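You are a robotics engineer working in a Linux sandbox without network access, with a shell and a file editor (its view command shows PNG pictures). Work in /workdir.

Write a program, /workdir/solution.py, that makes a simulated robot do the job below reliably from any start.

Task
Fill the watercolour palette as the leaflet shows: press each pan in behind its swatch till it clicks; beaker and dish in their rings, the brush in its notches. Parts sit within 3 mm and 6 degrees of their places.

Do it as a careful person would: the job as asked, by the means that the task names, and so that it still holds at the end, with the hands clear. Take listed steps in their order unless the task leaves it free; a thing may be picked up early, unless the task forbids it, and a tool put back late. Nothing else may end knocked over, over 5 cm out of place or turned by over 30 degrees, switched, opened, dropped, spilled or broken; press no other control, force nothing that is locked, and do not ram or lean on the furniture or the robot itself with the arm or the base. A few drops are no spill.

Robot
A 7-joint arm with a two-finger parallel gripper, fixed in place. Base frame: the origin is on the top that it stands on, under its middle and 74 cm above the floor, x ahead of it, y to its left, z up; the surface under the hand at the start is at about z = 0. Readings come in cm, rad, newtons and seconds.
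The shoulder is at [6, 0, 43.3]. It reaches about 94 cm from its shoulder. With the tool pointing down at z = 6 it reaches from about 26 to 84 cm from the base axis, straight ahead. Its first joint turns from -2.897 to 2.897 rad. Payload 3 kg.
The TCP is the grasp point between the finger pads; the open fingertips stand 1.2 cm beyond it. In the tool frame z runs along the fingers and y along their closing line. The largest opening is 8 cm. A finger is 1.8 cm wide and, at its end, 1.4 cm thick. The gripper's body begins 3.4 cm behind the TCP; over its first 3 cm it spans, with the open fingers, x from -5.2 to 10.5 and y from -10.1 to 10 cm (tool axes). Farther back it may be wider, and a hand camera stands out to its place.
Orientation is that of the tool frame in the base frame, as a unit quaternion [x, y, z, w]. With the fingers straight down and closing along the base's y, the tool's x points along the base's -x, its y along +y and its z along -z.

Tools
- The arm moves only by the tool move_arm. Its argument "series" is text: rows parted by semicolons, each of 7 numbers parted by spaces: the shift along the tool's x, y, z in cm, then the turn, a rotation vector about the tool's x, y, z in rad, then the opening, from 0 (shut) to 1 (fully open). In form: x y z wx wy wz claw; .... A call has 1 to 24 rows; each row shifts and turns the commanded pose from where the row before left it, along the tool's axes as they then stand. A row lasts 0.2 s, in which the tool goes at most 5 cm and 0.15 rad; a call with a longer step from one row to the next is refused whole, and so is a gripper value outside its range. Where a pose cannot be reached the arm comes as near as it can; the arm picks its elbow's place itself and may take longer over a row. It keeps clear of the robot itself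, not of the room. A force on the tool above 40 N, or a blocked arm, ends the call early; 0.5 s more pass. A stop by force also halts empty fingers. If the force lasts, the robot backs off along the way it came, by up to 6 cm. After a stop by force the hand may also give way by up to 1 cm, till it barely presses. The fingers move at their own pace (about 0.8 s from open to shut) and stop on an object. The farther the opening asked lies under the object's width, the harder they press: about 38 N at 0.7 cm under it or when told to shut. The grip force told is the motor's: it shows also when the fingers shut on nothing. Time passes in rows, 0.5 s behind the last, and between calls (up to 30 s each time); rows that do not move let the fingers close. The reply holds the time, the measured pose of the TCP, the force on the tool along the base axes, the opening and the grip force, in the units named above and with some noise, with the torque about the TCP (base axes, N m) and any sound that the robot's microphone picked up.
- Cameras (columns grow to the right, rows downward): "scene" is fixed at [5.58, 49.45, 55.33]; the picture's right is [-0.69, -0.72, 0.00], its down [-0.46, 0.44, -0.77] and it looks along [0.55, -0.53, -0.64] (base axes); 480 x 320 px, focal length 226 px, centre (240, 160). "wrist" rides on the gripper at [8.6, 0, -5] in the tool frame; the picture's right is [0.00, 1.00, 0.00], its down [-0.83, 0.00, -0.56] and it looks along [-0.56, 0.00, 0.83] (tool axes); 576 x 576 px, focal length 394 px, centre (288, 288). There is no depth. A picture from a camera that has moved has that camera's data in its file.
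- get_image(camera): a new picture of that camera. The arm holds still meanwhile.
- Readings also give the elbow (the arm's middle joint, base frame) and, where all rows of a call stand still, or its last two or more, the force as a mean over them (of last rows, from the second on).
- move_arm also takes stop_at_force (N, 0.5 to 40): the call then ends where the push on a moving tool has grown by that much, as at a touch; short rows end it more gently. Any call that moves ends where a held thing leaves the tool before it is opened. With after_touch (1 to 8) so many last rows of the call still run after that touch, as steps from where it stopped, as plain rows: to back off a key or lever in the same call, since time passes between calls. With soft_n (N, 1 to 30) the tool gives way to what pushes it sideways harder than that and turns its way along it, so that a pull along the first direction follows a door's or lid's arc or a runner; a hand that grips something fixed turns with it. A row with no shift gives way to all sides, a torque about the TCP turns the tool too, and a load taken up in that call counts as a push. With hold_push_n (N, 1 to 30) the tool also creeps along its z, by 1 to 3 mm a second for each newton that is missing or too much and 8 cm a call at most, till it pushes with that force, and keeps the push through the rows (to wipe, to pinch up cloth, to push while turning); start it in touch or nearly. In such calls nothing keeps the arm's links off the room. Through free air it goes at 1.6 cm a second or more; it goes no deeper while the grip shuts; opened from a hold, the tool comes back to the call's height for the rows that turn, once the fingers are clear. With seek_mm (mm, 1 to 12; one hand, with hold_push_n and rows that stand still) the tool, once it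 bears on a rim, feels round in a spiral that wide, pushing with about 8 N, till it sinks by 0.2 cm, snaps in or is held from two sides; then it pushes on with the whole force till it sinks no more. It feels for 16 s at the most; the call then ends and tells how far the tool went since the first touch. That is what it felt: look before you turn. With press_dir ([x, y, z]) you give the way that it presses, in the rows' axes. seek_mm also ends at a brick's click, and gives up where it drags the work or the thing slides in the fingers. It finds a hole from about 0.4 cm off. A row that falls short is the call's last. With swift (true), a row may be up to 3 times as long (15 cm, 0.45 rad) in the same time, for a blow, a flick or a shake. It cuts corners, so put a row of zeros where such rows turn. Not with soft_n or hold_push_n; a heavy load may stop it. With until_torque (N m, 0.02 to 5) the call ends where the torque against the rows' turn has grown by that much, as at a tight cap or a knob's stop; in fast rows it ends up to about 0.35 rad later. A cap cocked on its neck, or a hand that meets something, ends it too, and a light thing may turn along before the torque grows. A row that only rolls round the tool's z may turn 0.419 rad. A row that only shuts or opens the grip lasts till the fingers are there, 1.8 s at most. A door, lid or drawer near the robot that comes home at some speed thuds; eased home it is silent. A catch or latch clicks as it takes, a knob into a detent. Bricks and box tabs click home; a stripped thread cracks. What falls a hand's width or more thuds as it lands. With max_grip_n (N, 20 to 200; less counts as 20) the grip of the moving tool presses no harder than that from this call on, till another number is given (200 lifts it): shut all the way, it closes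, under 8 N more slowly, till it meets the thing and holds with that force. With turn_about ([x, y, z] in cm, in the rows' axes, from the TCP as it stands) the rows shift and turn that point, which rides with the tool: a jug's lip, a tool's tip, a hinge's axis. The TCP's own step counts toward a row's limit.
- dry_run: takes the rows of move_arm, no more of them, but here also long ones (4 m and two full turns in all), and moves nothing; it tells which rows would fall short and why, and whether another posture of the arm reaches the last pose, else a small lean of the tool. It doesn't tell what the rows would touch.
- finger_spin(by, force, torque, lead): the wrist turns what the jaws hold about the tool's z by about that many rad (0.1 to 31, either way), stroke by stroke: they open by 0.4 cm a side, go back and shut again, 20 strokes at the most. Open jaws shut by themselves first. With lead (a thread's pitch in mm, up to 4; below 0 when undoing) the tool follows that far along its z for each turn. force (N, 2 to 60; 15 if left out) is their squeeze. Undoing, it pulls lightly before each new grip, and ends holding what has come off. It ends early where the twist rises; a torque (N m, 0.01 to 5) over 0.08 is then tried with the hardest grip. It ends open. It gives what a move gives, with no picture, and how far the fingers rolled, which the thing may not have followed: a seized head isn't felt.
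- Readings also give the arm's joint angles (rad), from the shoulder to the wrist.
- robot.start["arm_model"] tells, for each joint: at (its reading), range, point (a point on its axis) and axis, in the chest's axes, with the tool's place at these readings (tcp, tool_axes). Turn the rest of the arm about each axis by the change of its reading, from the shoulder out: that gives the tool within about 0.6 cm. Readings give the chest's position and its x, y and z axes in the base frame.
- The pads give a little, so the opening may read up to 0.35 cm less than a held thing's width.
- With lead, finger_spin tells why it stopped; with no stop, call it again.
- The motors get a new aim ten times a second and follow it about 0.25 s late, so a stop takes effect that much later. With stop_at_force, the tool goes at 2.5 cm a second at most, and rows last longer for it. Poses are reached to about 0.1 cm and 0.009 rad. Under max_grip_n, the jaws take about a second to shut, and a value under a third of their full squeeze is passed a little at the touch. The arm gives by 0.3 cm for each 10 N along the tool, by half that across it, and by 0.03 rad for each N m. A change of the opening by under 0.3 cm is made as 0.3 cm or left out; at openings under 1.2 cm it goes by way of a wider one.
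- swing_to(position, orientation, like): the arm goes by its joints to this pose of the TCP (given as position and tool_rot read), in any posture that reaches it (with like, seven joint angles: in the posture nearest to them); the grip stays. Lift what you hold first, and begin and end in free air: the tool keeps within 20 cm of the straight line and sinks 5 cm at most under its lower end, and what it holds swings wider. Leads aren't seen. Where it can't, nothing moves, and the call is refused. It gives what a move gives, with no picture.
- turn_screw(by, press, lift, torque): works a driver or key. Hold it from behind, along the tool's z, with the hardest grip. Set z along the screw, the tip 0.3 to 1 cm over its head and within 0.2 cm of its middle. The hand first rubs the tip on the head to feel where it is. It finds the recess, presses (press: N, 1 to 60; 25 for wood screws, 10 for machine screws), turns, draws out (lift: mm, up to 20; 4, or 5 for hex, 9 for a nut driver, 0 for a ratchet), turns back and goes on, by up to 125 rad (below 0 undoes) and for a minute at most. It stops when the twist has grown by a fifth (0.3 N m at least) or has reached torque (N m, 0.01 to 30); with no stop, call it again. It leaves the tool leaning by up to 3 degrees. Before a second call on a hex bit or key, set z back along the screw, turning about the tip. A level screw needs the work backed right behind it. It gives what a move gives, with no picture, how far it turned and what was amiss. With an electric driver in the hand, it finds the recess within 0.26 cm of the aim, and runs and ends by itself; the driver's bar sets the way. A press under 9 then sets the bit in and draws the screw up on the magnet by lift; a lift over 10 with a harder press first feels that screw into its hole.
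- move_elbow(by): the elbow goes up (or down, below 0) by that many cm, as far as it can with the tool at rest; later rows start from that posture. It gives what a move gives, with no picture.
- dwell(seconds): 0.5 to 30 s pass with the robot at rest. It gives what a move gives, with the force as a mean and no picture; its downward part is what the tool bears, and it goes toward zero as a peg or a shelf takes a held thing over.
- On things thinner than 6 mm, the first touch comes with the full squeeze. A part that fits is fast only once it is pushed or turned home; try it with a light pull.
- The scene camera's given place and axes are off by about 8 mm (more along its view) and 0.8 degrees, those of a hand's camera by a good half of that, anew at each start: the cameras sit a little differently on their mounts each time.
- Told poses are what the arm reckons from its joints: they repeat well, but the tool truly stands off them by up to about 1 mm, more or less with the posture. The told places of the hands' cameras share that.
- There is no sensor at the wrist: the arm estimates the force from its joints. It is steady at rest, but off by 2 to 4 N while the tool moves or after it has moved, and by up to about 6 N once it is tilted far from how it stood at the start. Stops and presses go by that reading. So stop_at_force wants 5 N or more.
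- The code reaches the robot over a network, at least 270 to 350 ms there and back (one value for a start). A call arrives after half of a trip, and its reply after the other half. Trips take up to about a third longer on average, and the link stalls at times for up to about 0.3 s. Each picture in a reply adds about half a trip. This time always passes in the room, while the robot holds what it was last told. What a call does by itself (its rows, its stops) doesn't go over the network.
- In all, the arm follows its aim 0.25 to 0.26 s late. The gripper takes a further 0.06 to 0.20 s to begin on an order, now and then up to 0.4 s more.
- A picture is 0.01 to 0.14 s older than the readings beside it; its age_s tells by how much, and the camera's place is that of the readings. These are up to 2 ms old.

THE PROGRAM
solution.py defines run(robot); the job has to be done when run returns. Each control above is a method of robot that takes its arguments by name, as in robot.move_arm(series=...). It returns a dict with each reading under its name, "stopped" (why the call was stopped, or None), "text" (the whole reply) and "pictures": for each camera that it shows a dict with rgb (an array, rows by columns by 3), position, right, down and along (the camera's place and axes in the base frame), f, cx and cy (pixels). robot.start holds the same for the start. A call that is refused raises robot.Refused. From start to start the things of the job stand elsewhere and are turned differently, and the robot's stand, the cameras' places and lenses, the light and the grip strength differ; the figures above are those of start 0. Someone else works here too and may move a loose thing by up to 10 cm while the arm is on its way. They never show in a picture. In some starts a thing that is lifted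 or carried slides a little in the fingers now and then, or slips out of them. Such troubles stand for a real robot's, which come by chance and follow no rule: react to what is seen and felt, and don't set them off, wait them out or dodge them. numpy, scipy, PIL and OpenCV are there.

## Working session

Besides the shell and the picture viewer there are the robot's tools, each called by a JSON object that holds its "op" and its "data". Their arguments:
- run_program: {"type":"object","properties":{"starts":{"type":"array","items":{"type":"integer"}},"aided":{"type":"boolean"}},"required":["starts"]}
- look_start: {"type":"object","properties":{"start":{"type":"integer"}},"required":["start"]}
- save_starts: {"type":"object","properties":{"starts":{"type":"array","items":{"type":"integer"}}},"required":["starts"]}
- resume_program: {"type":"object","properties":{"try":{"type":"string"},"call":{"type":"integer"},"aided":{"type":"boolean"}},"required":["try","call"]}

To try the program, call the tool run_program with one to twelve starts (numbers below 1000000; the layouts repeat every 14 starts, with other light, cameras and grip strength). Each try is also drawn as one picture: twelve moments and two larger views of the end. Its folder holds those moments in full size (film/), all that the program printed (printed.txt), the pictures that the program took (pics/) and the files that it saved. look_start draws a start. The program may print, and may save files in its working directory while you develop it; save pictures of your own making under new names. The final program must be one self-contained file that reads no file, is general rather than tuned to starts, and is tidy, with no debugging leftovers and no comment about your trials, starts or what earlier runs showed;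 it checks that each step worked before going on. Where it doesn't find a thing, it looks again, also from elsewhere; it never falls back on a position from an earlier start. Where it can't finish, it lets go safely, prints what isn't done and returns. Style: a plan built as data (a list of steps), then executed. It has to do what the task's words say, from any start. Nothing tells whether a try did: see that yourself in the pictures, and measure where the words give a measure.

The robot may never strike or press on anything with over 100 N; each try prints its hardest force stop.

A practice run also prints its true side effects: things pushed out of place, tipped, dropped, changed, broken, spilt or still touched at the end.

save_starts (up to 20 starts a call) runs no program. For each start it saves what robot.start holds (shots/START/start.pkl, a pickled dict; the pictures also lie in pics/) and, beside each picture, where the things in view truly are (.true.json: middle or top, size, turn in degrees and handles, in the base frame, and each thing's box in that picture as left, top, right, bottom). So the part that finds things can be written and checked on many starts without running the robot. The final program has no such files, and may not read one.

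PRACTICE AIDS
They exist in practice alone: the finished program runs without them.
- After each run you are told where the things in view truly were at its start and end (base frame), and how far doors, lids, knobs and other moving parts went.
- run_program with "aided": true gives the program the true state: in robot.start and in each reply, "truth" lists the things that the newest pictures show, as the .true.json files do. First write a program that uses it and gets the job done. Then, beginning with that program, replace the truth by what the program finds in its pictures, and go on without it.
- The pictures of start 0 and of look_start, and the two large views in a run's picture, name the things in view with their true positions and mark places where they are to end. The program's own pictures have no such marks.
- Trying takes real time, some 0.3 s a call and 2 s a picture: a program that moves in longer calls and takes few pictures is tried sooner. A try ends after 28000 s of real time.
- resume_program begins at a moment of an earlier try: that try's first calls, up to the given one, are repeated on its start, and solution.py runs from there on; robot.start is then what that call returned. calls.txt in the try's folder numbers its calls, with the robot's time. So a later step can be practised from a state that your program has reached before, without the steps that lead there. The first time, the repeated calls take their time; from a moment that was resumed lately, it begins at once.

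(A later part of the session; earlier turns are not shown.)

```bash
cd /workdir && cat src/10_head.py src/20_geom.py src/25_kit.py src/30_view.py
```

```text
"""Fill the watercolour palette: twelve pans, the beaker, the dish and the brush.

The wrist camera finds the board, is calibrated on its swatches and then finds the loose
things.  Each step of PLAN fetches one thing, measures how it sits in the fingers, sets it
into its place and checks the result.  Lengths are in cm, angles in rad.
"""
import itertools
from dataclasses import dataclass, field, replace
from functools import partial

import cv2
import numpy as np
from scipy.optimize import least_squares, linear_sum_assignment
from scipy.spatial.transform import Rotation

# ---------------------------------------------------------------------------------------
# The kit.  Board frame: origin in the middle of its top, x toward the rings, y to the back.
# ---------------------------------------------------------------------------------------

PAINTS = {
    "yellow": (232, 180, 55), "orange": (230, 90, 20), "red": (197, 20, 8),
    "pink": (225, 120, 145), "purple": (115, 70, 148), "blue": (42, 78, 157),
    "teal": (32, 140, 130), "green": (55, 132, 25), "brown": (124, 62, 30),
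    "black": (56, 45, 41), "grey": (162, 154, 148), "white": (226, 216, 203),
}
WOOD = (163, 124, 85)
BOARD_TOP = 1.8
PITCH = 2.9
COLUMNS = -3.95 + PITCH * (np.arange(6) - 2.5)
BAYS = np.array([(x, y, 0.0) for y in (5.5, -1.5) for x in COLUMNS])
SWATCHES = BAYS - (0.0, 3.26, 0.0)
SWATCH_HALF = (1.09, 0.76)


# ---------------------------------------------------------------------------------------
# Geometry.  Poses are 4 x 4 matrices; most helpers also take stacks of them.
# ---------------------------------------------------------------------------------------

FINGERS_DOWN = np.diag([-1.0, 1.0, -1.0, 1.0])


def wrap(angle, period=2 * np.pi):
    return (angle + period / 2) % period - period / 2


def pose(x=0.0, y=0.0, z=0.0, yaw=0.0, pitch=0.0, roll=0.0):
    """A shift and a turn; a positive pitch lifts the x axis."""
    x, y, z, yaw, pitch, roll = np.broadcast_arrays(x, y, z, yaw, pitch, roll)
    cy, sy, cp, sp, cr, sr = (f(a) for a in (yaw, -pitch, roll) for f in (np.cos, np.sin))
    zero = np.zeros(x.shape)
    cells = [cy * cp, cy * sp * sr - sy * cr, cy * sp * cr + sy * sr, x,
             sy * cp, sy * sp * sr + cy * cr, sy * sp * cr - cy * sr, y,
             -sp, cp * sr, cp * cr, z,
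             zero, zero, zero, zero + 1]
    return np.stack(cells, -1).reshape(x.shape + (4, 4))


def numbers(T):
    """The six arguments of pose() that give T."""
    return np.stack([T[..., 0, 3], T[..., 1, 3], T[..., 2, 3],
                     np.arctan2(T[..., 1, 0], T[..., 0, 0]),
                     np.arcsin(np.clip(T[..., 2, 0], -1, 1)),
                     np.arctan2(T[..., 2, 1], T[..., 2, 2])], -1)


def frame(axes, origin):
    T = np.eye(4)
    T[:3, :3], T[:3, 3] = Rotation.from_matrix(axes).as_matrix(), origin
    return T


def apply(T, points):
    """Points (n, 3) under a pose or a stack of poses."""
    return np.asarray(points, float) @ np.swapaxes(T[..., :3, :3], -1, -2) + T[..., None, :3, 3]


def inv(T):
    return np.linalg.inv(T)


def unit(vectors):
    return vectors / (np.linalg.norm(vectors, axis=-1, keepdims=True) + 1e-12)


def grid(*axes):
    return np.array(list(itertools.product(*axes)), float)


def steps(half, step):
    """Values from -half to half, zero among them."""
    n = int(round(half / step))
    return np.arange(-n, n + 1) * step


def circle(radius, z, n=36):
    a = np.linspace(0, 2 * np.pi, n, endpoint=False)
    return np.c_[radius * np.cos(a), radius * np.sin(a), np.full(n, z)]


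def rectangle(half_x, half_y, z, along_x, along_y):
    """Points on the four sides of a level rectangle, at the given places along them."""
    return np.array([(x, s * half_y, z) for s in (-1, 1) for x in along_x]
                    + [(s * half_x, y, z) for s in (-1, 1) for y in along_y])


def box(x, y, z):
    """A box between the given limits, as the matrix that maps the cube -1..1 onto it."""
    limits = np.array([x, y, z], float)
    return pose(*limits.mean(1)) @ np.diag([*np.ptp(limits, axis=1) / 2, 1.0])


def drum(radius, z):
    """Four boxes that together make an upright octagon."""
    side = radius * np.tan(np.pi / 8)
    return pose(yaw=np.arange(4) * np.pi / 4) @ box((-radius, radius), (-side, side), z)


def gaps(a, b):
    """How far apart boxes are at least, pair by pair; below zero where they overlap."""
    edges = np.swapaxes(np.concatenate([a[:, :3, :3], b[:, :3, :3]], 2), 1, 2)
    crosses = np.cross(edges[:, :3, None], edges[:, None, 3:]).reshape(-1, 9, 3)
    axes = np.concatenate([edges, crosses + 1e-9], 1)
    axes /= np.linalg.norm(axes, axis=2, keepdims=True)
    apart = np.abs(axes @ (a - b)[:, :3, 3:])[..., 0]
    return (apart - np.abs(axes @ np.swapaxes(edges, 1, 2)).sum(2)).max(1)


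def clearance(bodies, obstacles, enough=3.0):
    """For each body (n, boxes, 4, 4) its least gap to the obstacles."""
    parts = bodies.reshape(-1, 4, 4)
    reach = np.abs(parts[:, None, :3, :3]).sum(-1) + np.abs(obstacles[:, :3, :3]).sum(-1)
    near = np.abs(parts[:, None, :3, 3] - obstacles[:, :3, 3]) < reach + enough
    i, j = np.nonzero(near.all(-1))
    least = np.full(len(bodies), enough)
    np.minimum.at(least, i // bodies.shape[1], gaps(parts[i], obstacles[j]))
    return least


def behind(eye, points, boxes):
    """Whether the line from the eye to each point passes through one of the boxes."""
    start, end = (apply(inv(boxes), p) for p in ([eye], points))
    low, high = ((side - start) / (end - start + 1e-9) for side in (-1, 1))
    enter, leave = np.minimum(low, high).max(-1), np.maximum(low, high).min(-1)
    return ((enter < leave) & (enter < 1) & (leave > 0)).any(0)


# ---------------------------------------------------------------------------------------
# The things, each in a frame about its middle
# ---------------------------------------------------------------------------------------

def wireframe(section, profile, creases, spacing):
    """Points on the edges of a body with the cross-section section(r, z) at each r and z of a profile.

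    A point comes with the direction of its edge and the normals of the two faces that meet there.
    A crease shows wherever one of them is turned to the eye, any other edge only in the outline.
    """
    rings = np.array([section(r, z) for r, z in profile])
    ahead = np.roll(rings, -1, 1)
    normals = unit(np.cross((ahead - rings)[:-1] + (ahead - rings)[1:], np.diff(rings + ahead, axis=0)))
    lines = [(rings[k, i], ahead[k, i], normals[k - 1, i], normals[k, i], True)
             for k in creases for i in range(rings.shape[1])]
    lines += [(rings[k, i], rings[k + 1, i], normals[k, i - 1], normals[k, i], False)
              for k, i in np.ndindex(normals.shape[:2]) if normals[k, i - 1] @ normals[k, i] < 0.999]
    points = [(a + share * (b - a), unit(b - a), *faces)
              for a, b, *faces in lines
              for share in np.linspace(0, 1, 2 * int(np.linalg.norm(b - a) / spacing) + 3)[1::2]]
    return [np.array(column) for column in zip(*points)]


def vessel_wires(section, radius, foot, half_height, wall, spacing):
    h = half_height
    return wireframe(section, ((0, -h), (foot, -h), (radius, h), (radius - wall, h), (0, h)), (1, 2, 3), spacing)


def pan_section(r, z):
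    x, y, cut = r, r + 0.55, max(0.01, r - 0.88)
    half = np.array([(x, cut - y, z), (x, y - cut, z), (x - cut, y, z), (cut - x, y, z)])
    return np.vstack([half, half * (-1, -1, 1)])


def brush_section(r, x):
    return circle(r, x, 12)[:, (2, 0, 1)]


@dataclass(eq=False)
class Shape:
    half: tuple
    turns: np.ndarray  # those that leave it the same
    heights: tuple  # of the fingertips over its foot, in a grasp
    wires: list
    patch: np.ndarray  # points over which its own colour shows
    faces: tuple  # that it can lie on, of those that are alike only one
    round: bool = False
    floors: tuple = (0,)  # the heights at which it may lie with nothing else near

    @property
    def solid(self):
        x, y, z = self.half
        return drum(x, (-z, z)) if self.round else box((-x, x), (-y, y), (-z, z))[None]


REST_FLOOR = 1.3
ANY_TURN = pose(yaw=np.radians(np.arange(0, 360, 15)))
BRUSH_PROFILE = ((0, -9.2), (0.25, -9.15), (0.53, -8), (0.66, -6.3), (0.66, 3.85), (0.66, 5.95), (0.66, 6.9),
                 (0.44, 8.0), (0.06, 9.1))
PAN = Shape((1.05, 1.6, 0.7), pose(yaw=[0, np.pi]), (0.68, 0.27),
            vessel_wires(pan_section, 1.05, 1.0, 0.68, 0.16, 0.45), grid((-0.4, 0.4), (-0.9, 0, 0.9), [0]), (0, 1, 3, 5))
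BEAKER = Shape((2.25, 2.25, 2.6), ANY_TURN, (2.6, 0.6),
               vessel_wires(circle, 2.24, 2.21, 2.6, 0.3, 0.7), circle(1.3, 0, 8), (0, 1, 5), round=True)
DISH = Shape((2.75, 2.75, 1.0), ANY_TURN, (0.72, 0.3),
             vessel_wires(circle, 2.77, 2.7, 1.0, 0.33, 0.7), circle(1.5, 0, 8), (0, 1, 5), round=True)
BRUSH = Shape((9.1, 0.6, 0.6), pose(yaw=[0]), (-0.2, 0.2),
              wireframe(brush_section, BRUSH_PROFILE, (1, 4, 5), 0.8), grid(range(-8, 4), [0], [0]), (0,),
              floors=(REST_FLOOR, 0))
# Where the brush differs from what is next to it: a channel, points that are high in it, and low ones.
BRUSH_MARKS = [("red", *(grid(np.arange(-7.5, 3.5, 1.5), (-y, y), [z]) for y, z in ((0.3, 0.3), (1.2, 0)))),
               ("red", *(grid(x, (-0.2, 0, 0.2), [0.3]) for x in ((-8.4, 3.1), (-10, 4.6)))),
               ("white", *(grid((6.6, 7.2, 7.8), (-y, y), [0]) for y in (1.2, 0.15))),
               ("white", *(grid([x], steps(0.3, 0.15), [0.5]) for x in (5.2, 6.7)))]

# How a thing can lie: upright, on one of its sides or ends, or upside down.
FACES = pose(pitch=np.pi * np.array([0, 0.5, -0.5, 0, 0, 1]), roll=np.pi * np.array([0, 0, 0, 0.5, -0.5, 0]))
QUARTER_TURNS = np.array([0, 1, 1, 1, 1, 2])

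BOARD_SOLID = np.array(
    [box((-14.5, 14.5), (-10, 10), (-BOARD_TOP, 0))]
    + [box((-12.7, 4.8), (y - 2.05, y + 2.05), (0, 0.4)) for y in (5.5, -1.5)]
    + [box((x - 0.5, x + 0.5), (-9.7, -5.9), (0, 1.8)) for x in (-5, 3)]
    + [*pose(9.8, 5.8) @ drum(2.82, (0, 1.15)), *pose(9.8, -1.8) @ drum(3.27, (0, 0.47))])
PROPPED_FLOORS = (0.9, BOARD_TOP, 2.6, 3.3)
REST_SOLID = np.array([box((-6.1, 4.9), (-2, 2), (-1.9, -1.2))]
                      + [box((x - 0.5, x + 0.5), (-1.8, 1.8), (-1.9, 0.4)) for x in (-4.6, 3.4)])
# The leaflet's frame: origin in the middle of its lower edge, y up the sheet.
LEAFLET_SIZE = (42.0, 29.7)
LEAFLET_LEAN = 1.103
LEAFLET_SOLID = np.array([box((-21, 21), (0, 29.7), (-8, 0)),
                          pose(roll=-LEAFLET_LEAN) @ box((-21, 21), (11, 19.5), (0, 20))])


@dataclass(eq=False)
class Thing:
    """A part of the kit: its place in the board frame, and where it was last seen."""
    name: str
    shape: Shape
    colour: tuple
    place: np.ndarray
    pose: np.ndarray = None
    done: bool = False


def resting(T):
    """The frame of a thing turned so that z points up, and the number of the face it lies on."""
    face = np.argmax((T @ inv(FACES))[:, 2, 2])
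    return T @ inv(FACES[face]), face


def alike(shape, a, b, tolerance):
    """Whether two poses of a shape are much the same."""
    return np.abs(a @ shape.turns - b).max((1, 2)).min() < tolerance


class Trouble(Exception):
    """Something did not go as meant."""


class Impasse(Trouble):
    """Trying the same again would be of no use."""


# ---------------------------------------------------------------------------------------
# Pictures
# ---------------------------------------------------------------------------------------

def finger_blocks(opening):
    """Corner points of the tip and the shank of both fingers, in the tool frame."""
    w = opening / 2
    tip = grid((-0.8, 0.8), (w + 0.15, w + 1.46), (-0.7, 1.15))
    shank = np.vstack([grid((-1.0, 1.0), (w + 0.5, w + 1.6), (-0.5,)),
                       grid((-1.1, 1.1), (w + 1.3, w + 3.0), (-2.3, -3.6))])
    return [block * (1, side, 1) for block in (tip, shank) for side in (-1, 1)]


def sample(image, pixels):
    """The image's values at the pixels, and zero outside it."""
    flat = np.clip(pixels, -9, 9999).astype(np.float32).reshape(-1, 2)
    padded = np.pad(flat, ((0, 1024 - len(flat) % 1024), (0, 0))).reshape(-1, 1024, 2)
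    values = cv2.remap(image, padded, None, cv2.INTER_LINEAR).reshape((-1,) + image.shape[2:])
    return values[:len(flat)].reshape(pixels.shape[:-1] + image.shape[2:])


def told_camera(picture):
    return frame(np.transpose([picture[k] for k in ("right", "down", "along")]), picture["position"])


@dataclass
class Rig:
    """The wrist camera's told pose in the tool frame, and the corrections to its told poses."""
    in_tool: np.ndarray
    shift: np.ndarray = field(default_factory=pose)  # in the base frame, to agree with the arm's readings
    mount: np.ndarray = field(default_factory=pose)  # in its own frame, to agree with its pictures

    def register(self, tools, cameras):
        """Tell the shift from the place on the tool, by readings at several turns of the hand."""
        causes = np.concatenate([tools[:, :3, :3], np.broadcast_to(-np.eye(3, 2), (len(tools), 3, 2))], 2)
        fit = np.linalg.lstsq(causes.reshape(-1, 5), (cameras - tools)[:, :3, 3].ravel(), rcond=None)[0]
        self.in_tool, self.shift = frame((inv(tools) @ cameras).mean(0)[:3, :3], fit[:3]), pose(*fit[3:])


class View:
    """A wrist picture, with the camera's pose and what the fingers and other screens hide."""

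    def __init__(self, picture, rig, opening, screens):
        self.rgb = picture["rgb"].astype(np.float32)
        self.f, self.centre = picture["f"], np.array([picture["cx"], picture["cy"]]) - 0.5
        self.told, self.opening, self.screens = told_camera(picture), opening, screens
        self.channels = {}
        self.correct(rig)

    def correct(self, rig):
        """Take up a new estimate of how the camera sits."""
        self.camera, self.tool = (rig.shift @ self.told @ T for T in (rig.mount, inv(rig.in_tool)))
        self.mask(self.screens)

    def mask(self, screens):
        """Mark the pixels that neither the fingers nor these boxes hide."""
        rows, columns = self.rgb.shape[:2]
        pixels = grid(range(2, rows, 4), range(2, columns, 4))[:, ::-1]
        far = apply(self.camera, 100 * np.c_[(pixels - self.centre) / self.f, np.ones(len(pixels))])
        hidden = cv2.resize(np.uint8(behind(self.eye, far, screens)).reshape(rows // 4, -1), (columns, rows))
        for block in finger_blocks(self.opening):
            corners = self.project(apply(self.tool, block)).round().astype(np.int32)
            cv2.fillConvexPoly(hidden, cv2.convexHull(corners), 1)
        self.clear = np.float32(1 - cv2.dilate(hidden, np.ones((7, 7), np.uint8)))

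    @property
    def eye(self):
        return self.camera[:3, 3]

    def project(self, points, camera=None):
        camera = self.camera if camera is None else camera
        local = (points - camera[:3, 3]) @ camera[:3, :3]
        return local[..., :2] / np.maximum(local[..., 2:], 0.01) * self.f + self.centre

    def pixel_size(self, point):
        return np.linalg.norm(point - self.eye) / self.f

    def read(self, image, points):
        return sample(image, self.project(points))

    def sees(self, points):
        return self.read(self.clear, points) > 0.99

    def channel(self, name):
        """A picture in which one kind of surface is bright, whatever the light."""
        if name not in self.channels:
            r, g, b = np.moveaxis(np.log(cv2.GaussianBlur(self.rgb, (0, 0), 0.6) + 25), -1, 0)
            self.channels[name] = {"white": np.minimum(np.minimum(r, g), b), "blue": b - r,
                                   "red": r - g, "cool": (g + b) / 2 - r}[name]
        return self.channels[name]

    def edges(self, blur):
        """Edge strength, evened out between light and shade, as a vector at twice the edge's angle."""
        if blur not in self.channels:
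            if blur:
                self.channels[blur] = cv2.GaussianBlur(self.edges(0), (0, 0), blur)
            else:
                colours = np.log(cv2.GaussianBlur(self.rgb, (0, 0), 0.7) + 15) @ np.float32(2 * np.eye(3) - 1 / 3)
                gx, gy = (cv2.Sobel(colours, -1, order, 1 - order) / 8 for order in (1, 0))
                field = np.dstack([(gy * gy - gx * gx).mean(-1), -2 * (gx * gy).mean(-1)])
                slope = np.linalg.norm(field, axis=2, keepdims=True) ** 0.5 + 1e-6
                self.channels[0] = field / slope / (cv2.dilate(slope, np.ones((5, 5), np.uint8))[..., None] + 0.04)
        return self.channels[blur]

    def overlay(self, wires, poses, slack):
        """For each pose, how many points of a wireframe lie on edges, give or take slack, and how many show."""
        points, directions, left, right, crease = wires
        local = np.float32(inv(self.camera) @ poses)
        eyes = -(local[:, None, :3, 3] @ local[:, :3, :3])[:, 0]
        left, right = (eyes @ normals.T > (points * normals).sum(1) for normals in (left, right))
        k, i = np.nonzero((left ^ right) | left & crease)
        at = (np.float32(points) @ np.swapaxes(local[:, :3, :3], 1, 2) + local[:, None, :3, 3])[k, i]
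        along = (np.float32(directions) @ np.swapaxes(local[:, :3, :3], 1, 2))[k, i]
        dx, dy = (along[:, :2] * at[:, 2:] - at[:, :2] * along[:, 2:]).T
        uv = at[:, :2] / np.maximum(at[:, 2:], 0.01) * self.f + self.centre
        blur = slack * self.f / np.median(np.linalg.norm(eyes, axis=1))
        a, b = sample(self.edges(slack and 2 ** round(np.log2(blur))), uv).T
        shown = sample(self.clear, uv)
        on_edge = shown * (a * (dx * dx - dy * dy) + 2 * b * dx * dy) / (dx * dx + dy * dy + 1e-9)
        kind = 2 * k + (np.abs(directions[i, 0]) > 0.7)
        return np.array([np.bincount(kind, w, 2 * len(poses)).reshape(-1, 2) for w in (on_edge, shown)])


def level_grid(centre, half, step, z):
    """A square of points (rows, columns, 3) at height z."""
    x, y = np.meshgrid(centre[0] + steps(half, step), centre[1] + steps(half, step))
    return np.stack([x, y, np.full(x.shape, z)], -1)


def peaks(image, spacing, least, most):
    """Rows and columns of the highest local maxima."""
    top = cv2.dilate(image, np.ones((spacing, spacing), np.uint8))
    rows, columns = np.nonzero((image == top) & (image > least))
    order = np.argsort(-image[rows, columns])[:most]
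    return rows[order], columns[order]


def climb(score, start, step, rounds=4):
    """Maximise score(stack of poses) over the pose numbers that have a step, ever more finely."""
    moves = grid(*[(-s, 0, s) if s else (0,) for s in step])
    best = numbers(start)
    for _ in range(rounds):
        for _ in range(4):
            values = score(pose(*(best + moves).T))
            move = moves[np.argmax(values - 1e-9 * np.abs(moves).sum(1))]
            best = best + move
            if not move.any():
                break
        moves = moves / 2
    return pose(*best), values.max()


# ---------------------------------------------------------------------------------------
# The board
# ---------------------------------------------------------------------------------------

def spot_board(view):
    """The pose at which the row of colours matches the picture best, and how well."""
    gaps = np.delete(SWATCHES, (5, 11), 0) + (PITCH / 2, 0, 0)
    points = np.vstack([SWATCHES, gaps])
    wanted = np.log(np.array(list(PAINTS.values()) + [PAINTS["white"]] * len(gaps)) + 25.0)
    colours = np.log(cv2.GaussianBlur(view.rgb, (0, 0), 1.0) + 25)
    stress = np.eye(3) - 0.2

    def score(poses):
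        where = apply(poses, points)
        seen = view.sees(where)[..., None]
        count = seen.sum(1, keepdims=True) + 1e-6
        a, b = ((c - (c * seen).sum(1, keepdims=True) / count) @ stress * seen
                for c in (view.read(colours, where), wanted[None]))
        match = (a * b).sum((1, 2)) / np.sqrt((a * a).sum((1, 2)) * (b * b).sum((1, 2)) + 1e-6)
        return match * (count.ravel() > 0.7 * len(points))

    plane = level_grid(view.eye, 80, 0.3, BOARD_TOP)
    cool = view.read(view.channel("cool"), plane) * view.sees(plane)
    turns = pose(yaw=np.radians(np.arange(0, 360, 3)))
    guesses = [pose(*spot) @ turns @ pose(*-SWATCHES[k]) for k in (5, 6)
               for spot in plane[peaks(cv2.GaussianBlur(cool, (0, 0), 1.5), 7, 0.15, 30)]]
    if not guesses:
        return np.eye(4), 0.0
    guesses = np.concatenate(guesses)
    return climb(score, guesses[np.argmax(score(guesses))], (0.3, 0.3, 0, 0.02, 0, 0), 3)


def swatch_marks(view, board, slack):
    """The middles of the swatches in view: their numbers and their pixels."""
    white = view.channel("white")
    sides = ((-0.7, -0.35, 0, 0.35, 0.7), (-0.4, -0.2, 0, 0.2, 0.4))
    inner, outer = (rectangle(SWATCH_HALF[0] + d, SWATCH_HALF[1] + d, 0, *sides) for d in (-0.12, 0.12))
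    inners, outers = (np.vstack([ring + s for s in SWATCHES[:11]]) for ring in (inner, outer))

    def contrast(poses):
        a, b = apply(poses, outers), apply(poses, inners)
        return ((view.read(white, a) - view.read(white, b)) * view.sees(a) * view.sees(b)).sum(-1)

    middle = apply(board, SWATCHES).mean(0)
    nearer = pose(*np.outer(steps(2 * slack, 0.4), (view.eye - middle) / np.linalg.norm(view.eye - middle)).T)
    shifts = (nearer[:, None] @ board @ pose(*grid(steps(slack, 0.1), steps(slack, 0.1)).T)).reshape(-1, 4, 4)
    board, _ = climb(contrast, shifts[np.argmax(contrast(shifts))], (0.06, 0.06, 0.15, 0.008, 0, 0), 2)
    offsets = steps(0.22, 0.02)
    ribs = np.stack([rectangle(SWATCH_HALF[0] + d, SWATCH_HALF[1] + d, 0, *sides) for d in offsets])
    found, pixels = [], []
    for k, middle in enumerate(SWATCHES[:11]):
        where = apply(board, ribs + middle)
        if not view.sees(where).all():
            continue
        profile = np.exp(view.read(white, where)).reshape(len(offsets), 4, -1).mean(-1)
        slope = np.gradient(profile, axis=0)
        weight = np.maximum(slope - 0.5 * slope.max(0), 0) + 1e-9
        front, back, left, right = offsets @ weight / weight.sum(0)
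        rise = (profile.max(0) - profile[0]) / profile.max(0)
        if rise.min() > 0.08 and max(abs(front + back), abs(left + right)) < 0.17:
            found.append(k)
            pixels.append(view.project(apply(board, [middle + ((right - left) / 2, (back - front) / 2, 0)]))[0])
    return np.array(found, int), np.reshape(pixels, (-1, 2))


def follow_board(view, board, screens):
    """The pose of the board as far as the picture shows it; None if its swatches are not where they were."""
    found, pixels = swatch_marks(view, board, 0.4)
    corners = apply(board, (SWATCHES[:11, None] + grid((-1.3, 1.3), (-1, 1), [0])).reshape(-1, 3))
    shown = (view.sees(corners) & ~behind(view.eye, corners, screens)).reshape(11, 4).all(1)
    if 4 * len(found) + 2 < shown.sum():
        return None

    def moved(v):
        return board @ pose(v[0], v[1], yaw=v[2])

    def cost(v):
        return np.r_[(view.project(apply(moved(v), SWATCHES[found])) - pixels).ravel(), v[2] / 0.01]

    return moved(least_squares(cost, np.zeros(3), loss="soft_l1").x) if len(found) >= 2 else board


def calibrate(rig, views):
    """Fit the camera's mount to views of the swatches; return the board's pose and the error left in pixels."""
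    def errors(v):
        mount, board = pose(*v[:6]), pose(*v[6:])
        return np.concatenate([view.project(apply(board, SWATCHES[found]), rig.shift @ view.told @ mount) - pixels
                               for view, found, pixels in marks]).ravel()

    def cost(v):
        return np.r_[errors(v), v[:3] / 1.0, v[3:6] / 0.02, (v[8] - BOARD_TOP) / 0.05]

    rig.mount = np.eye(4)
    for view in views:
        view.correct(rig)
    boards = [spot_board(view)[0] for view in views]
    fit = np.r_[np.zeros(6), numbers(boards[0])[:4]]
    for slack in (0.5, 0.2):
        marks = [(view, *swatch_marks(view, board, slack)) for view, board in zip(views, boards)]
        if sum(len(found) >= 5 for _, found, _ in marks) < 3:
            return boards[0], np.inf
        fit = least_squares(cost, fit, loss="soft_l1", x_scale="jac").x
        rig.mount, boards = pose(*fit[:6]), [pose(*fit[6:])] * len(views)
        for view in views:
            view.correct(rig)
    return boards[0], np.sqrt(np.mean(errors(fit) ** 2))
```

```bash
cd /workdir && cat src/40_fit.py src/50_arm.py
```

```text
# ---------------------------------------------------------------------------------------
# Finding things in pictures
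# ---------------------------------------------------------------------------------------

# A thing is gone where it matches less than GONE, and is surely there where it matches more than THERE.
GONE, THERE = 0.22, 0.3


def contrast(views, marks, poses):
    """How clearly, from -1 to 1, the first points of the marks outshine the second in their channels."""
    total, count = 0, 1
    for view, (channel, *points) in itertools.product(views, marks):
        a, b = (view.project(apply(poses, p)) for p in points)
        seen = sample(view.clear, a) * sample(view.clear, b)
        image = view.channel(channel)
        total += (seen * np.tanh(3 * (sample(image, a) - sample(image, b)))).sum(1)
        count += seen.sum(1)
    return total / count


def match(views, shape, poses, slack=0):
    """How well a shape fits the pictures at each pose, from 0 to about 0.7."""
    on_edges, shown = sum(view.overlay(shape.wires, poses, slack) for view in views)
    edges = 0.6 * on_edges.sum(1) / (shown.sum(1) + 4) + 0.4 * (on_edges / (shown + 2)).min(1)
    return 0.6 * edges + 0.4 * contrast(views, BRUSH_MARKS, poses) if shape is BRUSH else edges


def fit(views, shape, guess, spread, about=None, trust=0.02):
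    """The best pose of a shape near a guess, and its match.

    The spread tells how far the guess may be off in each of the numbers of a pose, in the frame
    about; trust is the share of its match that a pose loses by lying that far off.
    """
    about = pose(*guess[:3, 3]) if about is None else about
    spread, step = np.array(spread, float), np.repeat([0.2, 0.2 / max(shape.half)], 3)
    weights = trust * (spread > 0) / (spread + 1e-9) ** 2

    def score(moves, slack=0):
        return match(views, shape, about @ moves @ inv(about) @ guess, slack) / (1 + numbers(moves) ** 2 @ weights)

    moves = pose(*grid(*map(steps, spread, step)).T)
    starts = moves[np.argsort(-score(moves, 0.08))[:3]]
    move, value = max((climb(score, start, 0.4 * step * (spread > 0), 3) for start in starts), key=lambda r: r[1])
    return about @ move @ inv(about) @ guess, value


def showing(views, shape, T, screens):
    """The views in which most of the upper half of a thing is to be seen."""
    points = apply(T, shape.wires[0])
    points = points[points[:, 2] > T[2, 3]]
    return [view for view in views if np.mean(view.sees(points) & ~behind(view.eye, points, screens)) > 0.6]


def level_spread(shape, T, reach):
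    """How far the guess of a pose may be off if the thing is known to lie at that height and tilt."""
    turn = 0 if shape.round and abs(T[2, 2]) > 0.99 else min(0.2, reach / max(shape.half))
    return reach, reach, 0, turn, 0, 0


def tint(colour, ground=WOOD):
    """Hue (two numbers) and brightness of a colour, set against the ground it lies on."""
    logs = [np.log(np.asarray(c, np.float32) + 15) for c in (colour, ground)]
    hue, ground_hue = (h / (np.linalg.norm(h, axis=-1, keepdims=True) + 0.5) for h in map(np.diff, logs))
    brightness = logs[0].max(-1, keepdims=True) - logs[1].max(-1, keepdims=True)
    return np.concatenate([hue - ground_hue, np.tanh(brightness)], -1)


def tint_seen(view, shape, T):
    """The tint of the top of a thing."""
    top = pose(z=0.85 * np.abs(T[2, :3]) @ shape.half) @ T
    patch, ground = apply(top, shape.patch), circle(4.5, 0) + T[:3, 3] * (1, 1, 0)
    return tint(*(np.median(view.read(view.rgb, points)[view.sees(points) | ~view.sees(points).any()], 0)
                  for points in (patch, ground)))


def top_colour(thing, face):
    return PAINTS["white"] if thing.shape is PAN and face else thing.colour


def spot(view, things, face, floor, allowed, most):
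    """The likeliest poses in a picture of things of one shape that lie on a face."""
    shape = things[0].shape
    height = np.abs(FACES[face, 2, :3]) @ shape.half
    plane = level_grid(view.eye, 60, 0.25, floor + 1.85 * height)
    rgb = view.read(view.rgb, plane)
    tints = tint(cv2.GaussianBlur(rgb, (0, 0), 1), cv2.medianBlur(np.uint8(rgb), 45))
    wanted = tint([top_colour(thing, face) for thing in things])
    along = tints @ unit(wanted).T
    likely = (along > 0.25 * np.linalg.norm(wanted, axis=1)) & (along > 0.6 * np.linalg.norm(tints, axis=2)[..., None])
    likely = np.float32(likely.any(2) & view.sees(plane))
    cells = plane[cv2.dilate(likely, np.ones((3, 3), np.uint8)) > 0] - (0, 0, 0.85 * height)
    cells = cells[allowed(view.eye, cells)]
    step = level_spread(shape, FACES[face], 0.4)[3] or 2 * np.pi
    turns = pose(yaw=np.arange(0, np.pi if shape is PAN and QUARTER_TURNS[face] != 1 else 2 * np.pi, step)) @ FACES[face]
    patches = cells[:, None, None, :2] + apply(turns, shape.patch)[..., :2]
    covered = sample(likely, (patches - plane[0, 0, :2]) / 0.25).mean(-1)
    count = min(np.sum(covered > 0.5), 2 * 10 ** 7 // len(shape.wires[0]))
    i, j = np.unravel_index(np.argsort(-covered, None)[:count], covered.shape)
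    poses, found = pose(*cells[i].T) @ turns[j], []
    if count:
        parts = np.array_split(poses, count // 4000 + 1)
        values = covered[i, j] ** 0.5 * np.concatenate([match([view], shape, part, 0.1) for part in parts])
        while len(found) < most and values.max() > 0.1:
            found.append(poses[np.argmax(values)])
            values[np.linalg.norm((poses - found[-1])[:, :3, 3], axis=1) < 1.5] = 0
    return found


@dataclass(eq=False)
class Sighting:
    pose: np.ndarray
    score: float
    tint: np.ndarray

    def doubt(self, thing):
        """How little this looks like the thing; below zero it may well be it."""
        return np.linalg.norm(self.tint - tint(top_colour(thing, resting(self.pose)[1]))) - 4 * self.score + 0.9


def fits_in(shape, T, boxes):
    """Whether a thing can lie at a pose without being well inside one of the boxes."""
    return clearance((T @ shape.solid)[None], boxes)[0] > -0.4


def appraise(views, shape, guess, screens, reach=0.4):
    """What the views make of a guess, the near ones above all; None if they don't show its place."""
    views = showing(views, shape, guess, screens)
    if not views:
        return None
    T, _ = fit(views, shape, guess, level_spread(shape, guess, reach))
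    fits = [fit([view], shape, T, level_spread(shape, T, 0.2)) for view in views]
    score = np.average([value for _, value in fits], weights=[view.pixel_size(T[:3, 3]) ** -2 for view in views])
    return Sighting(T, score, np.median([tint_seen(view, shape, own) for view, (own, _) in zip(views, fits)], 0))


def sightings(views, things, lies, allowed, screens):
    """All that looks like one of some things of one shape, in one of the ways to lie (face and floor)."""
    shape = things[0].shape
    guesses = [fit([view], shape, T, level_spread(shape, T, 0.4))
               for view in views for face, floor in lies
               for T in spot(view, things, face, floor, allowed, 2 * len(things) + 1)
               if showing([view], shape, T, screens)]
    distinct, found = [], []
    for T, score in sorted(guesses, key=lambda guess: -guess[1]):
        if score > 0.25 and not any(alike(shape, T, other, 0.4) for other in distinct):
            distinct.append(T)
    appraised = filter(None, (appraise(views, shape, T, screens) for T in distinct))
    for sighting in sorted(appraised, key=lambda s: min(map(s.doubt, things))):
        if fits_in(shape, sighting.pose, np.concatenate([screens] + [s.pose @ shape.solid for s in found])):
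            found.append(sighting)
    return found


def tumbled(views, thing, point, screens, props):
    """The pose of a thing that has come to lie anyhow near a point, from close views of several sides.

    Unless it lies flat on the table or on its rest, it has to touch one of the props.
    """
    shape = thing.shape
    lean = min(0.4, 0.8 / max(shape.half))

    def nearby(_, cells):
        return np.linalg.norm((cells - point)[:, :2], axis=1) < 1.2 * max(shape.half)

    def propped(T):
        return clearance((T @ shape.solid)[None], props)[0] < 0.4

    def evidence(T):
        """Edges that a pose explains count for it, those that it only claims against it."""
        on_edges, shown = sum(view.overlay(shape.wires, T[None], 0) for view in views).sum((1, 2))
        sighting = appraise(views, shape, T, screens, 0)
        return (on_edges / shown - 0.2) * shown ** 0.5 / shape.wires[0].size ** 0.5 - 0.1 * sighting.doubt(thing)

    poses = []
    for face, floor in itertools.product(shape.faces, shape.floors + PROPPED_FLOORS):
        guesses = [T for view in views for T in spot(view, [thing], face, floor, nearby, 2)]
        guesses = [T for T in guesses if floor in shape.floors or propped(pose(z=-0.6) @ T)]
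        if guesses:
            T = max(guesses, key=lambda T: match(views, shape, T[None], 0.1)[0])
            spread = level_spread(shape, T, 0.4)
            flat, flat_score = fit(views, shape, T, spread)
            T, _ = fit(views, shape, flat, (0.4, 0.4, 0.4, spread[3] / 2, 0, 0))
            T, score = fit(views, shape, T, (0.2, 0.2, 0.2, spread[3] / 2, lean, lean))
            poses.append(T if propped(T) and (score > 1.12 * flat_score or floor not in shape.floors) else flat)
    poses = [T for T in poses if fits_in(shape, T, screens) and showing(views, shape, T, screens)]
    return max(poses, key=evidence, default=None)


def measure_hold(view, shape, held):
    """The pose in the tool frame of a held thing, which may have slid down, along or round in the fingers."""
    guess, about = view.tool @ held, pose(*view.tool[:3, 3], numbers(view.tool @ FINGERS_DOWN)[3])
    T, score = fit([view], shape, guess, (0.3, 0.4, 0.6, 0, 0.16, 0), about, 0.15)
    x, _, z, _, pitch, _ = numbers(inv(about) @ T @ inv(guess) @ about)
    slide = pose(x * (abs(x) > 0.2), 0, z * (z < -0.15), 0, pitch * (abs(pitch) > 0.08))
    return inv(view.tool) @ about @ slide @ inv(about) @ guess if score > GONE else held


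def spot_leaflet(views, board):
    """The pose behind the board at which the border of a white sheet fits the pictures best."""
    width, height = LEAFLET_SIZE
    border = [("white", *(rectangle(width / 2 + d, height / 2 + d, 0, steps(20, 2), steps(13, 2)) + (0, height / 2, 0)
                          for d in (-0.4, 0.4)))]

    def sheet(moves):
        return board @ pose(0, 17, -BOARD_TOP) @ moves @ pose(roll=LEAFLET_LEAN)

    def score(moves):
        return contrast(views, border, sheet(moves))

    moves = pose(*grid([0], steps(7, 0.5), [0], steps(0.3, 0.025)).T)
    moves = moves[np.argsort(-score(moves))[:12], None] @ pose(steps(14, 0.5))
    moves = moves.reshape(-1, 4, 4)
    move, value = climb(score, moves[np.argmax(score(moves))], (0.3, 0.3, 0, 0.012, 0, 0), 3)
    return sheet(move), value


# ---------------------------------------------------------------------------------------
# The arm
# ---------------------------------------------------------------------------------------

FINGERTIP = 1.22
FULL_OPENING = 8.0
SHOULDER = np.array([6.0, 0.0, 0.0])
FINGER_SOLID = np.array([box((-0.9, 0.9), (0, 1.46), (-0.7, FINGERTIP)),
                         box((-1.05, 1.05), (0.3, 2.3), (-1.6, -0.5)), box((-1.1, 1.1), (0.9, 3.0), (-3.6, -1.6))])
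PALM_SOLID = np.array([box((-2.2, 2.2), (-8.5, 8.5), (-6, -3.4)), box((-2.4, 2.4), (-10.1, 10.1), (-11, -4.0)),
                       box((-3.2, 3.2), (-7, 7), (-11, -5.5)), box((-5.2, 0), (-2, 2), (-11, -4.4)),
                       box((0, 10.6), (-2.6, 2.6), (-12, -6.0)), *drum(5.0, (-29, -11))])
STAND_SOLID = np.array([box((-19.5, 14.7), (-13.3, 21.4), (7, 10)), *drum(11, (0, 7)),
                        box((-9.5, 13.5), (-9, 9), (10, 24)), *pose(*SHOULDER) @ drum(7.5, (24, 50)),
                        box((-19.5, -12.5), (14, 21), (10, 90))])


def hand_solid(opening):
    """The boxes of the hand in the tool frame, for one opening or for several."""
    finger = pose(y=np.asarray(opening)[..., None] / 2) @ FINGER_SOLID
    palm = np.broadcast_to(PALM_SOLID, np.shape(opening) + PALM_SOLID.shape)
    return np.concatenate([palm, finger, pose(yaw=np.pi) @ finger], -3)


def polar(tool):
    """Radius, bearing and height of the TCP about the shoulder, and the hand's turn, pitch and roll from there."""
    T = pose(*-SHOULDER) @ tool @ FINGERS_DOWN
    x, y, z = np.moveaxis(T[..., :3, 3], -1, 0)
    bearing = np.arctan2(y, x)
    turn = wrap(np.arctan2(-T[..., 0, 1], T[..., 1, 1]) - bearing - np.pi / 4) + np.pi / 4
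    pitch, roll = np.arctan2(T[..., 2, 0], T[..., 2, 2]), np.arcsin(np.clip(T[..., 2, 1], -1, 1))
    return np.stack([np.hypot(x, y), bearing, z, turn, pitch, roll], -1)


def from_polar(radius, bearing, z, turn=0.0, pitch=0.0, roll=0.0):
    return pose(*SHOULDER, bearing) @ pose(radius, 0, z, turn, 0, roll) @ pose(pitch=pitch) @ FINGERS_DOWN


class Chain:
    """The arm's kinematics, from the model that the robot tells."""

    def __init__(self, start):
        model = start["arm_model"]
        chest = frame(np.transpose(start["chest axes"]), start["chest position"])
        self.zero = np.array(model["at"])
        self.low, self.high = np.transpose(model["range"]) + [[0.04], [-0.04]]
        self.points, self.axes = apply(chest, model["point"]), model["axis"] @ chest[:3, :3].T
        self.axes /= np.linalg.norm(self.axes, axis=1, keepdims=True)
        self.tool = chest @ frame(np.transpose(model["tool_axes"]), model["tcp"])
        self.limbs = np.array([self.limb(3, 4, 3, 7.5), self.limb(5, 6, 5, 5.5)])

    def limb(self, first, last, across, radius):
        """A box round the link between two joints."""
        along = self.points[last] - self.points[first]
        length = np.linalg.norm(along)
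        axes = np.c_[along / length, self.axes[across], np.cross(along / length, self.axes[across])]
        return frame(axes, self.points[first]) @ box((-radius, length + 5), (-radius - 1, radius + 1), (-radius, radius))

    def links(self, joints):
        """How each link has moved since the start (n, 7, 4, 4)."""
        turns = Rotation.from_rotvec(((joints - self.zero)[..., None] * self.axes).reshape(-1, 3))
        moved = np.tile(np.eye(4), (len(joints), 7, 1, 1))
        moved[..., :3, :3] = turns.as_matrix().reshape(-1, 7, 3, 3)
        moved[..., :3, 3] = self.points - (moved[..., :3, :3] @ self.points[..., None])[..., 0]
        for j in range(1, 7):
            moved[:, j] = moved[:, j - 1] @ moved[:, j]
        return moved

    def solid(self, joints, hand):
        """The boxes of forearm and wrist, and those given in the tool frame, in each posture."""
        links = self.links(joints)
        return np.concatenate([links[:, (3, 5)] @ self.limbs, links[:, 6:] @ self.tool @ hand], 1)

    def solve(self, tools):
        """Joint angles for tool poses, with the elbow up, and whether each is reached."""
        _, bearing, _, turn, _, _ = polar(tools).T
        joints = np.tile([0, 0.3, 0, 2.3, 0, 0.6, 0], (len(tools), 1))
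        joints[:, 0], joints[:, 6] = bearing, -turn
        elbow_up = np.diag([0, 0, 1e-3, 0, 0, 0, 0])
        for _ in range(30):
            links = self.links(joints)
            now = links[:, 6] @ self.tool
            axes = (links[..., :3, :3] @ self.axes[..., None])[..., 0]
            points = (links[..., :3, :3] @ self.points[..., None])[..., 0] + links[..., :3, 3]
            twist = Rotation.from_matrix(tools[:, :3, :3] @ np.swapaxes(now[:, :3, :3], 1, 2)).as_rotvec()
            error = np.c_[(tools - now)[:, :3, 3] / 30, twist]
            effects = np.concatenate([np.cross(axes, now[:, None, :3, 3] - points) / 30, axes], 2)
            for _ in range(2):
                normal = effects @ np.swapaxes(effects, 1, 2) + elbow_up + 3e-4 * np.eye(7)
                step = np.linalg.solve(normal, effects @ error[..., None] - (joints @ elbow_up)[..., None])[..., 0]
                effects[(joints <= self.low) & (step < 0) | (joints >= self.high) & (step > 0)] = 0
            step *= np.minimum(1, 0.35 / (np.abs(step).max(1, keepdims=True) + 1e-9))
            joints = np.clip(joints + step, self.low, self.high)
        return joints, (np.linalg.norm(error, axis=1) < 0.003) & (np.abs(joints[:, 2]) < 0.6)


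class Arm:
    """The robot's controls, in terms of tool poses."""

    def __init__(self, robot):
        self.robot, self.chain = robot, Chain(robot.start)
        self.clicks = 0
        self.note(robot.start)
        self.aim, self.opening = self.tool, min(self.width, FULL_OPENING)

    def note(self, reading):
        self.tool = frame(Rotation.from_quat(reading["tool_rot"]).as_matrix(), reading["position"])
        self.joints = np.array(reading["joint angles"])
        self.width, self.push = reading["grip_width"], reading["wrist_force"][2]
        self.stopped = reading["stopped"]
        self.clicks += reading["text"].count("snap") - reading["text"].count("pop")
        if self.stopped:
            self.aim = self.tool

    def rows(self, goal, pace):
        """The rows of a straight move from the commanded pose."""
        change = inv(self.aim) @ goal
        shift, turn = change[:3, 3], Rotation.from_matrix(change[:3, :3]).as_rotvec()
        n = int(max(np.linalg.norm(shift) / pace, np.linalg.norm(turn) / 0.1)) + 1
        shifts = Rotation.from_rotvec(np.outer(np.arange(n), -turn / n)).apply(shift / n)
        return [" ".join(f"{v:.4f}" for v in (*s, *turn / n, self.opening / FULL_OPENING)) for s in shifts]

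    def slide(self, goal, opening=None, pace=2.0, **options):
        """Go straight to a pose, at pace cm a row, and tell whether the arm got through."""
        if opening is not None:
            self.opening = min(opening, FULL_OPENING)
        rows, self.aim = self.rows(goal, pace), goal
        for i in range(0, len(rows), 24):
            self.note(self.robot.move_arm(series=";".join(rows[i:i + 24]), **options))
            if self.stopped:
                return False
        return True

    def grip(self, opening):
        self.slide(self.aim, opening)

    def reaches(self, goal):
        """Whether the straight way to a pose is in reach and clear of the robot itself."""
        return "fall short" not in self.robot.dry_run(series=";".join(self.rows(goal, 2.0)[:24]))["text"]

    def swing(self, goal, joints):
        try:
            reading = self.robot.swing_to(position=goal[:3, 3].tolist(), like=joints.tolist(),
                                          orientation=Rotation.from_matrix(goal[:3, :3]).as_quat().tolist())
        except self.robot.Refused as refusal:
            raise Trouble(f"the arm refused a move ({refusal})")
        self.aim = goal
        self.note(reading)
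        return not self.stopped
```

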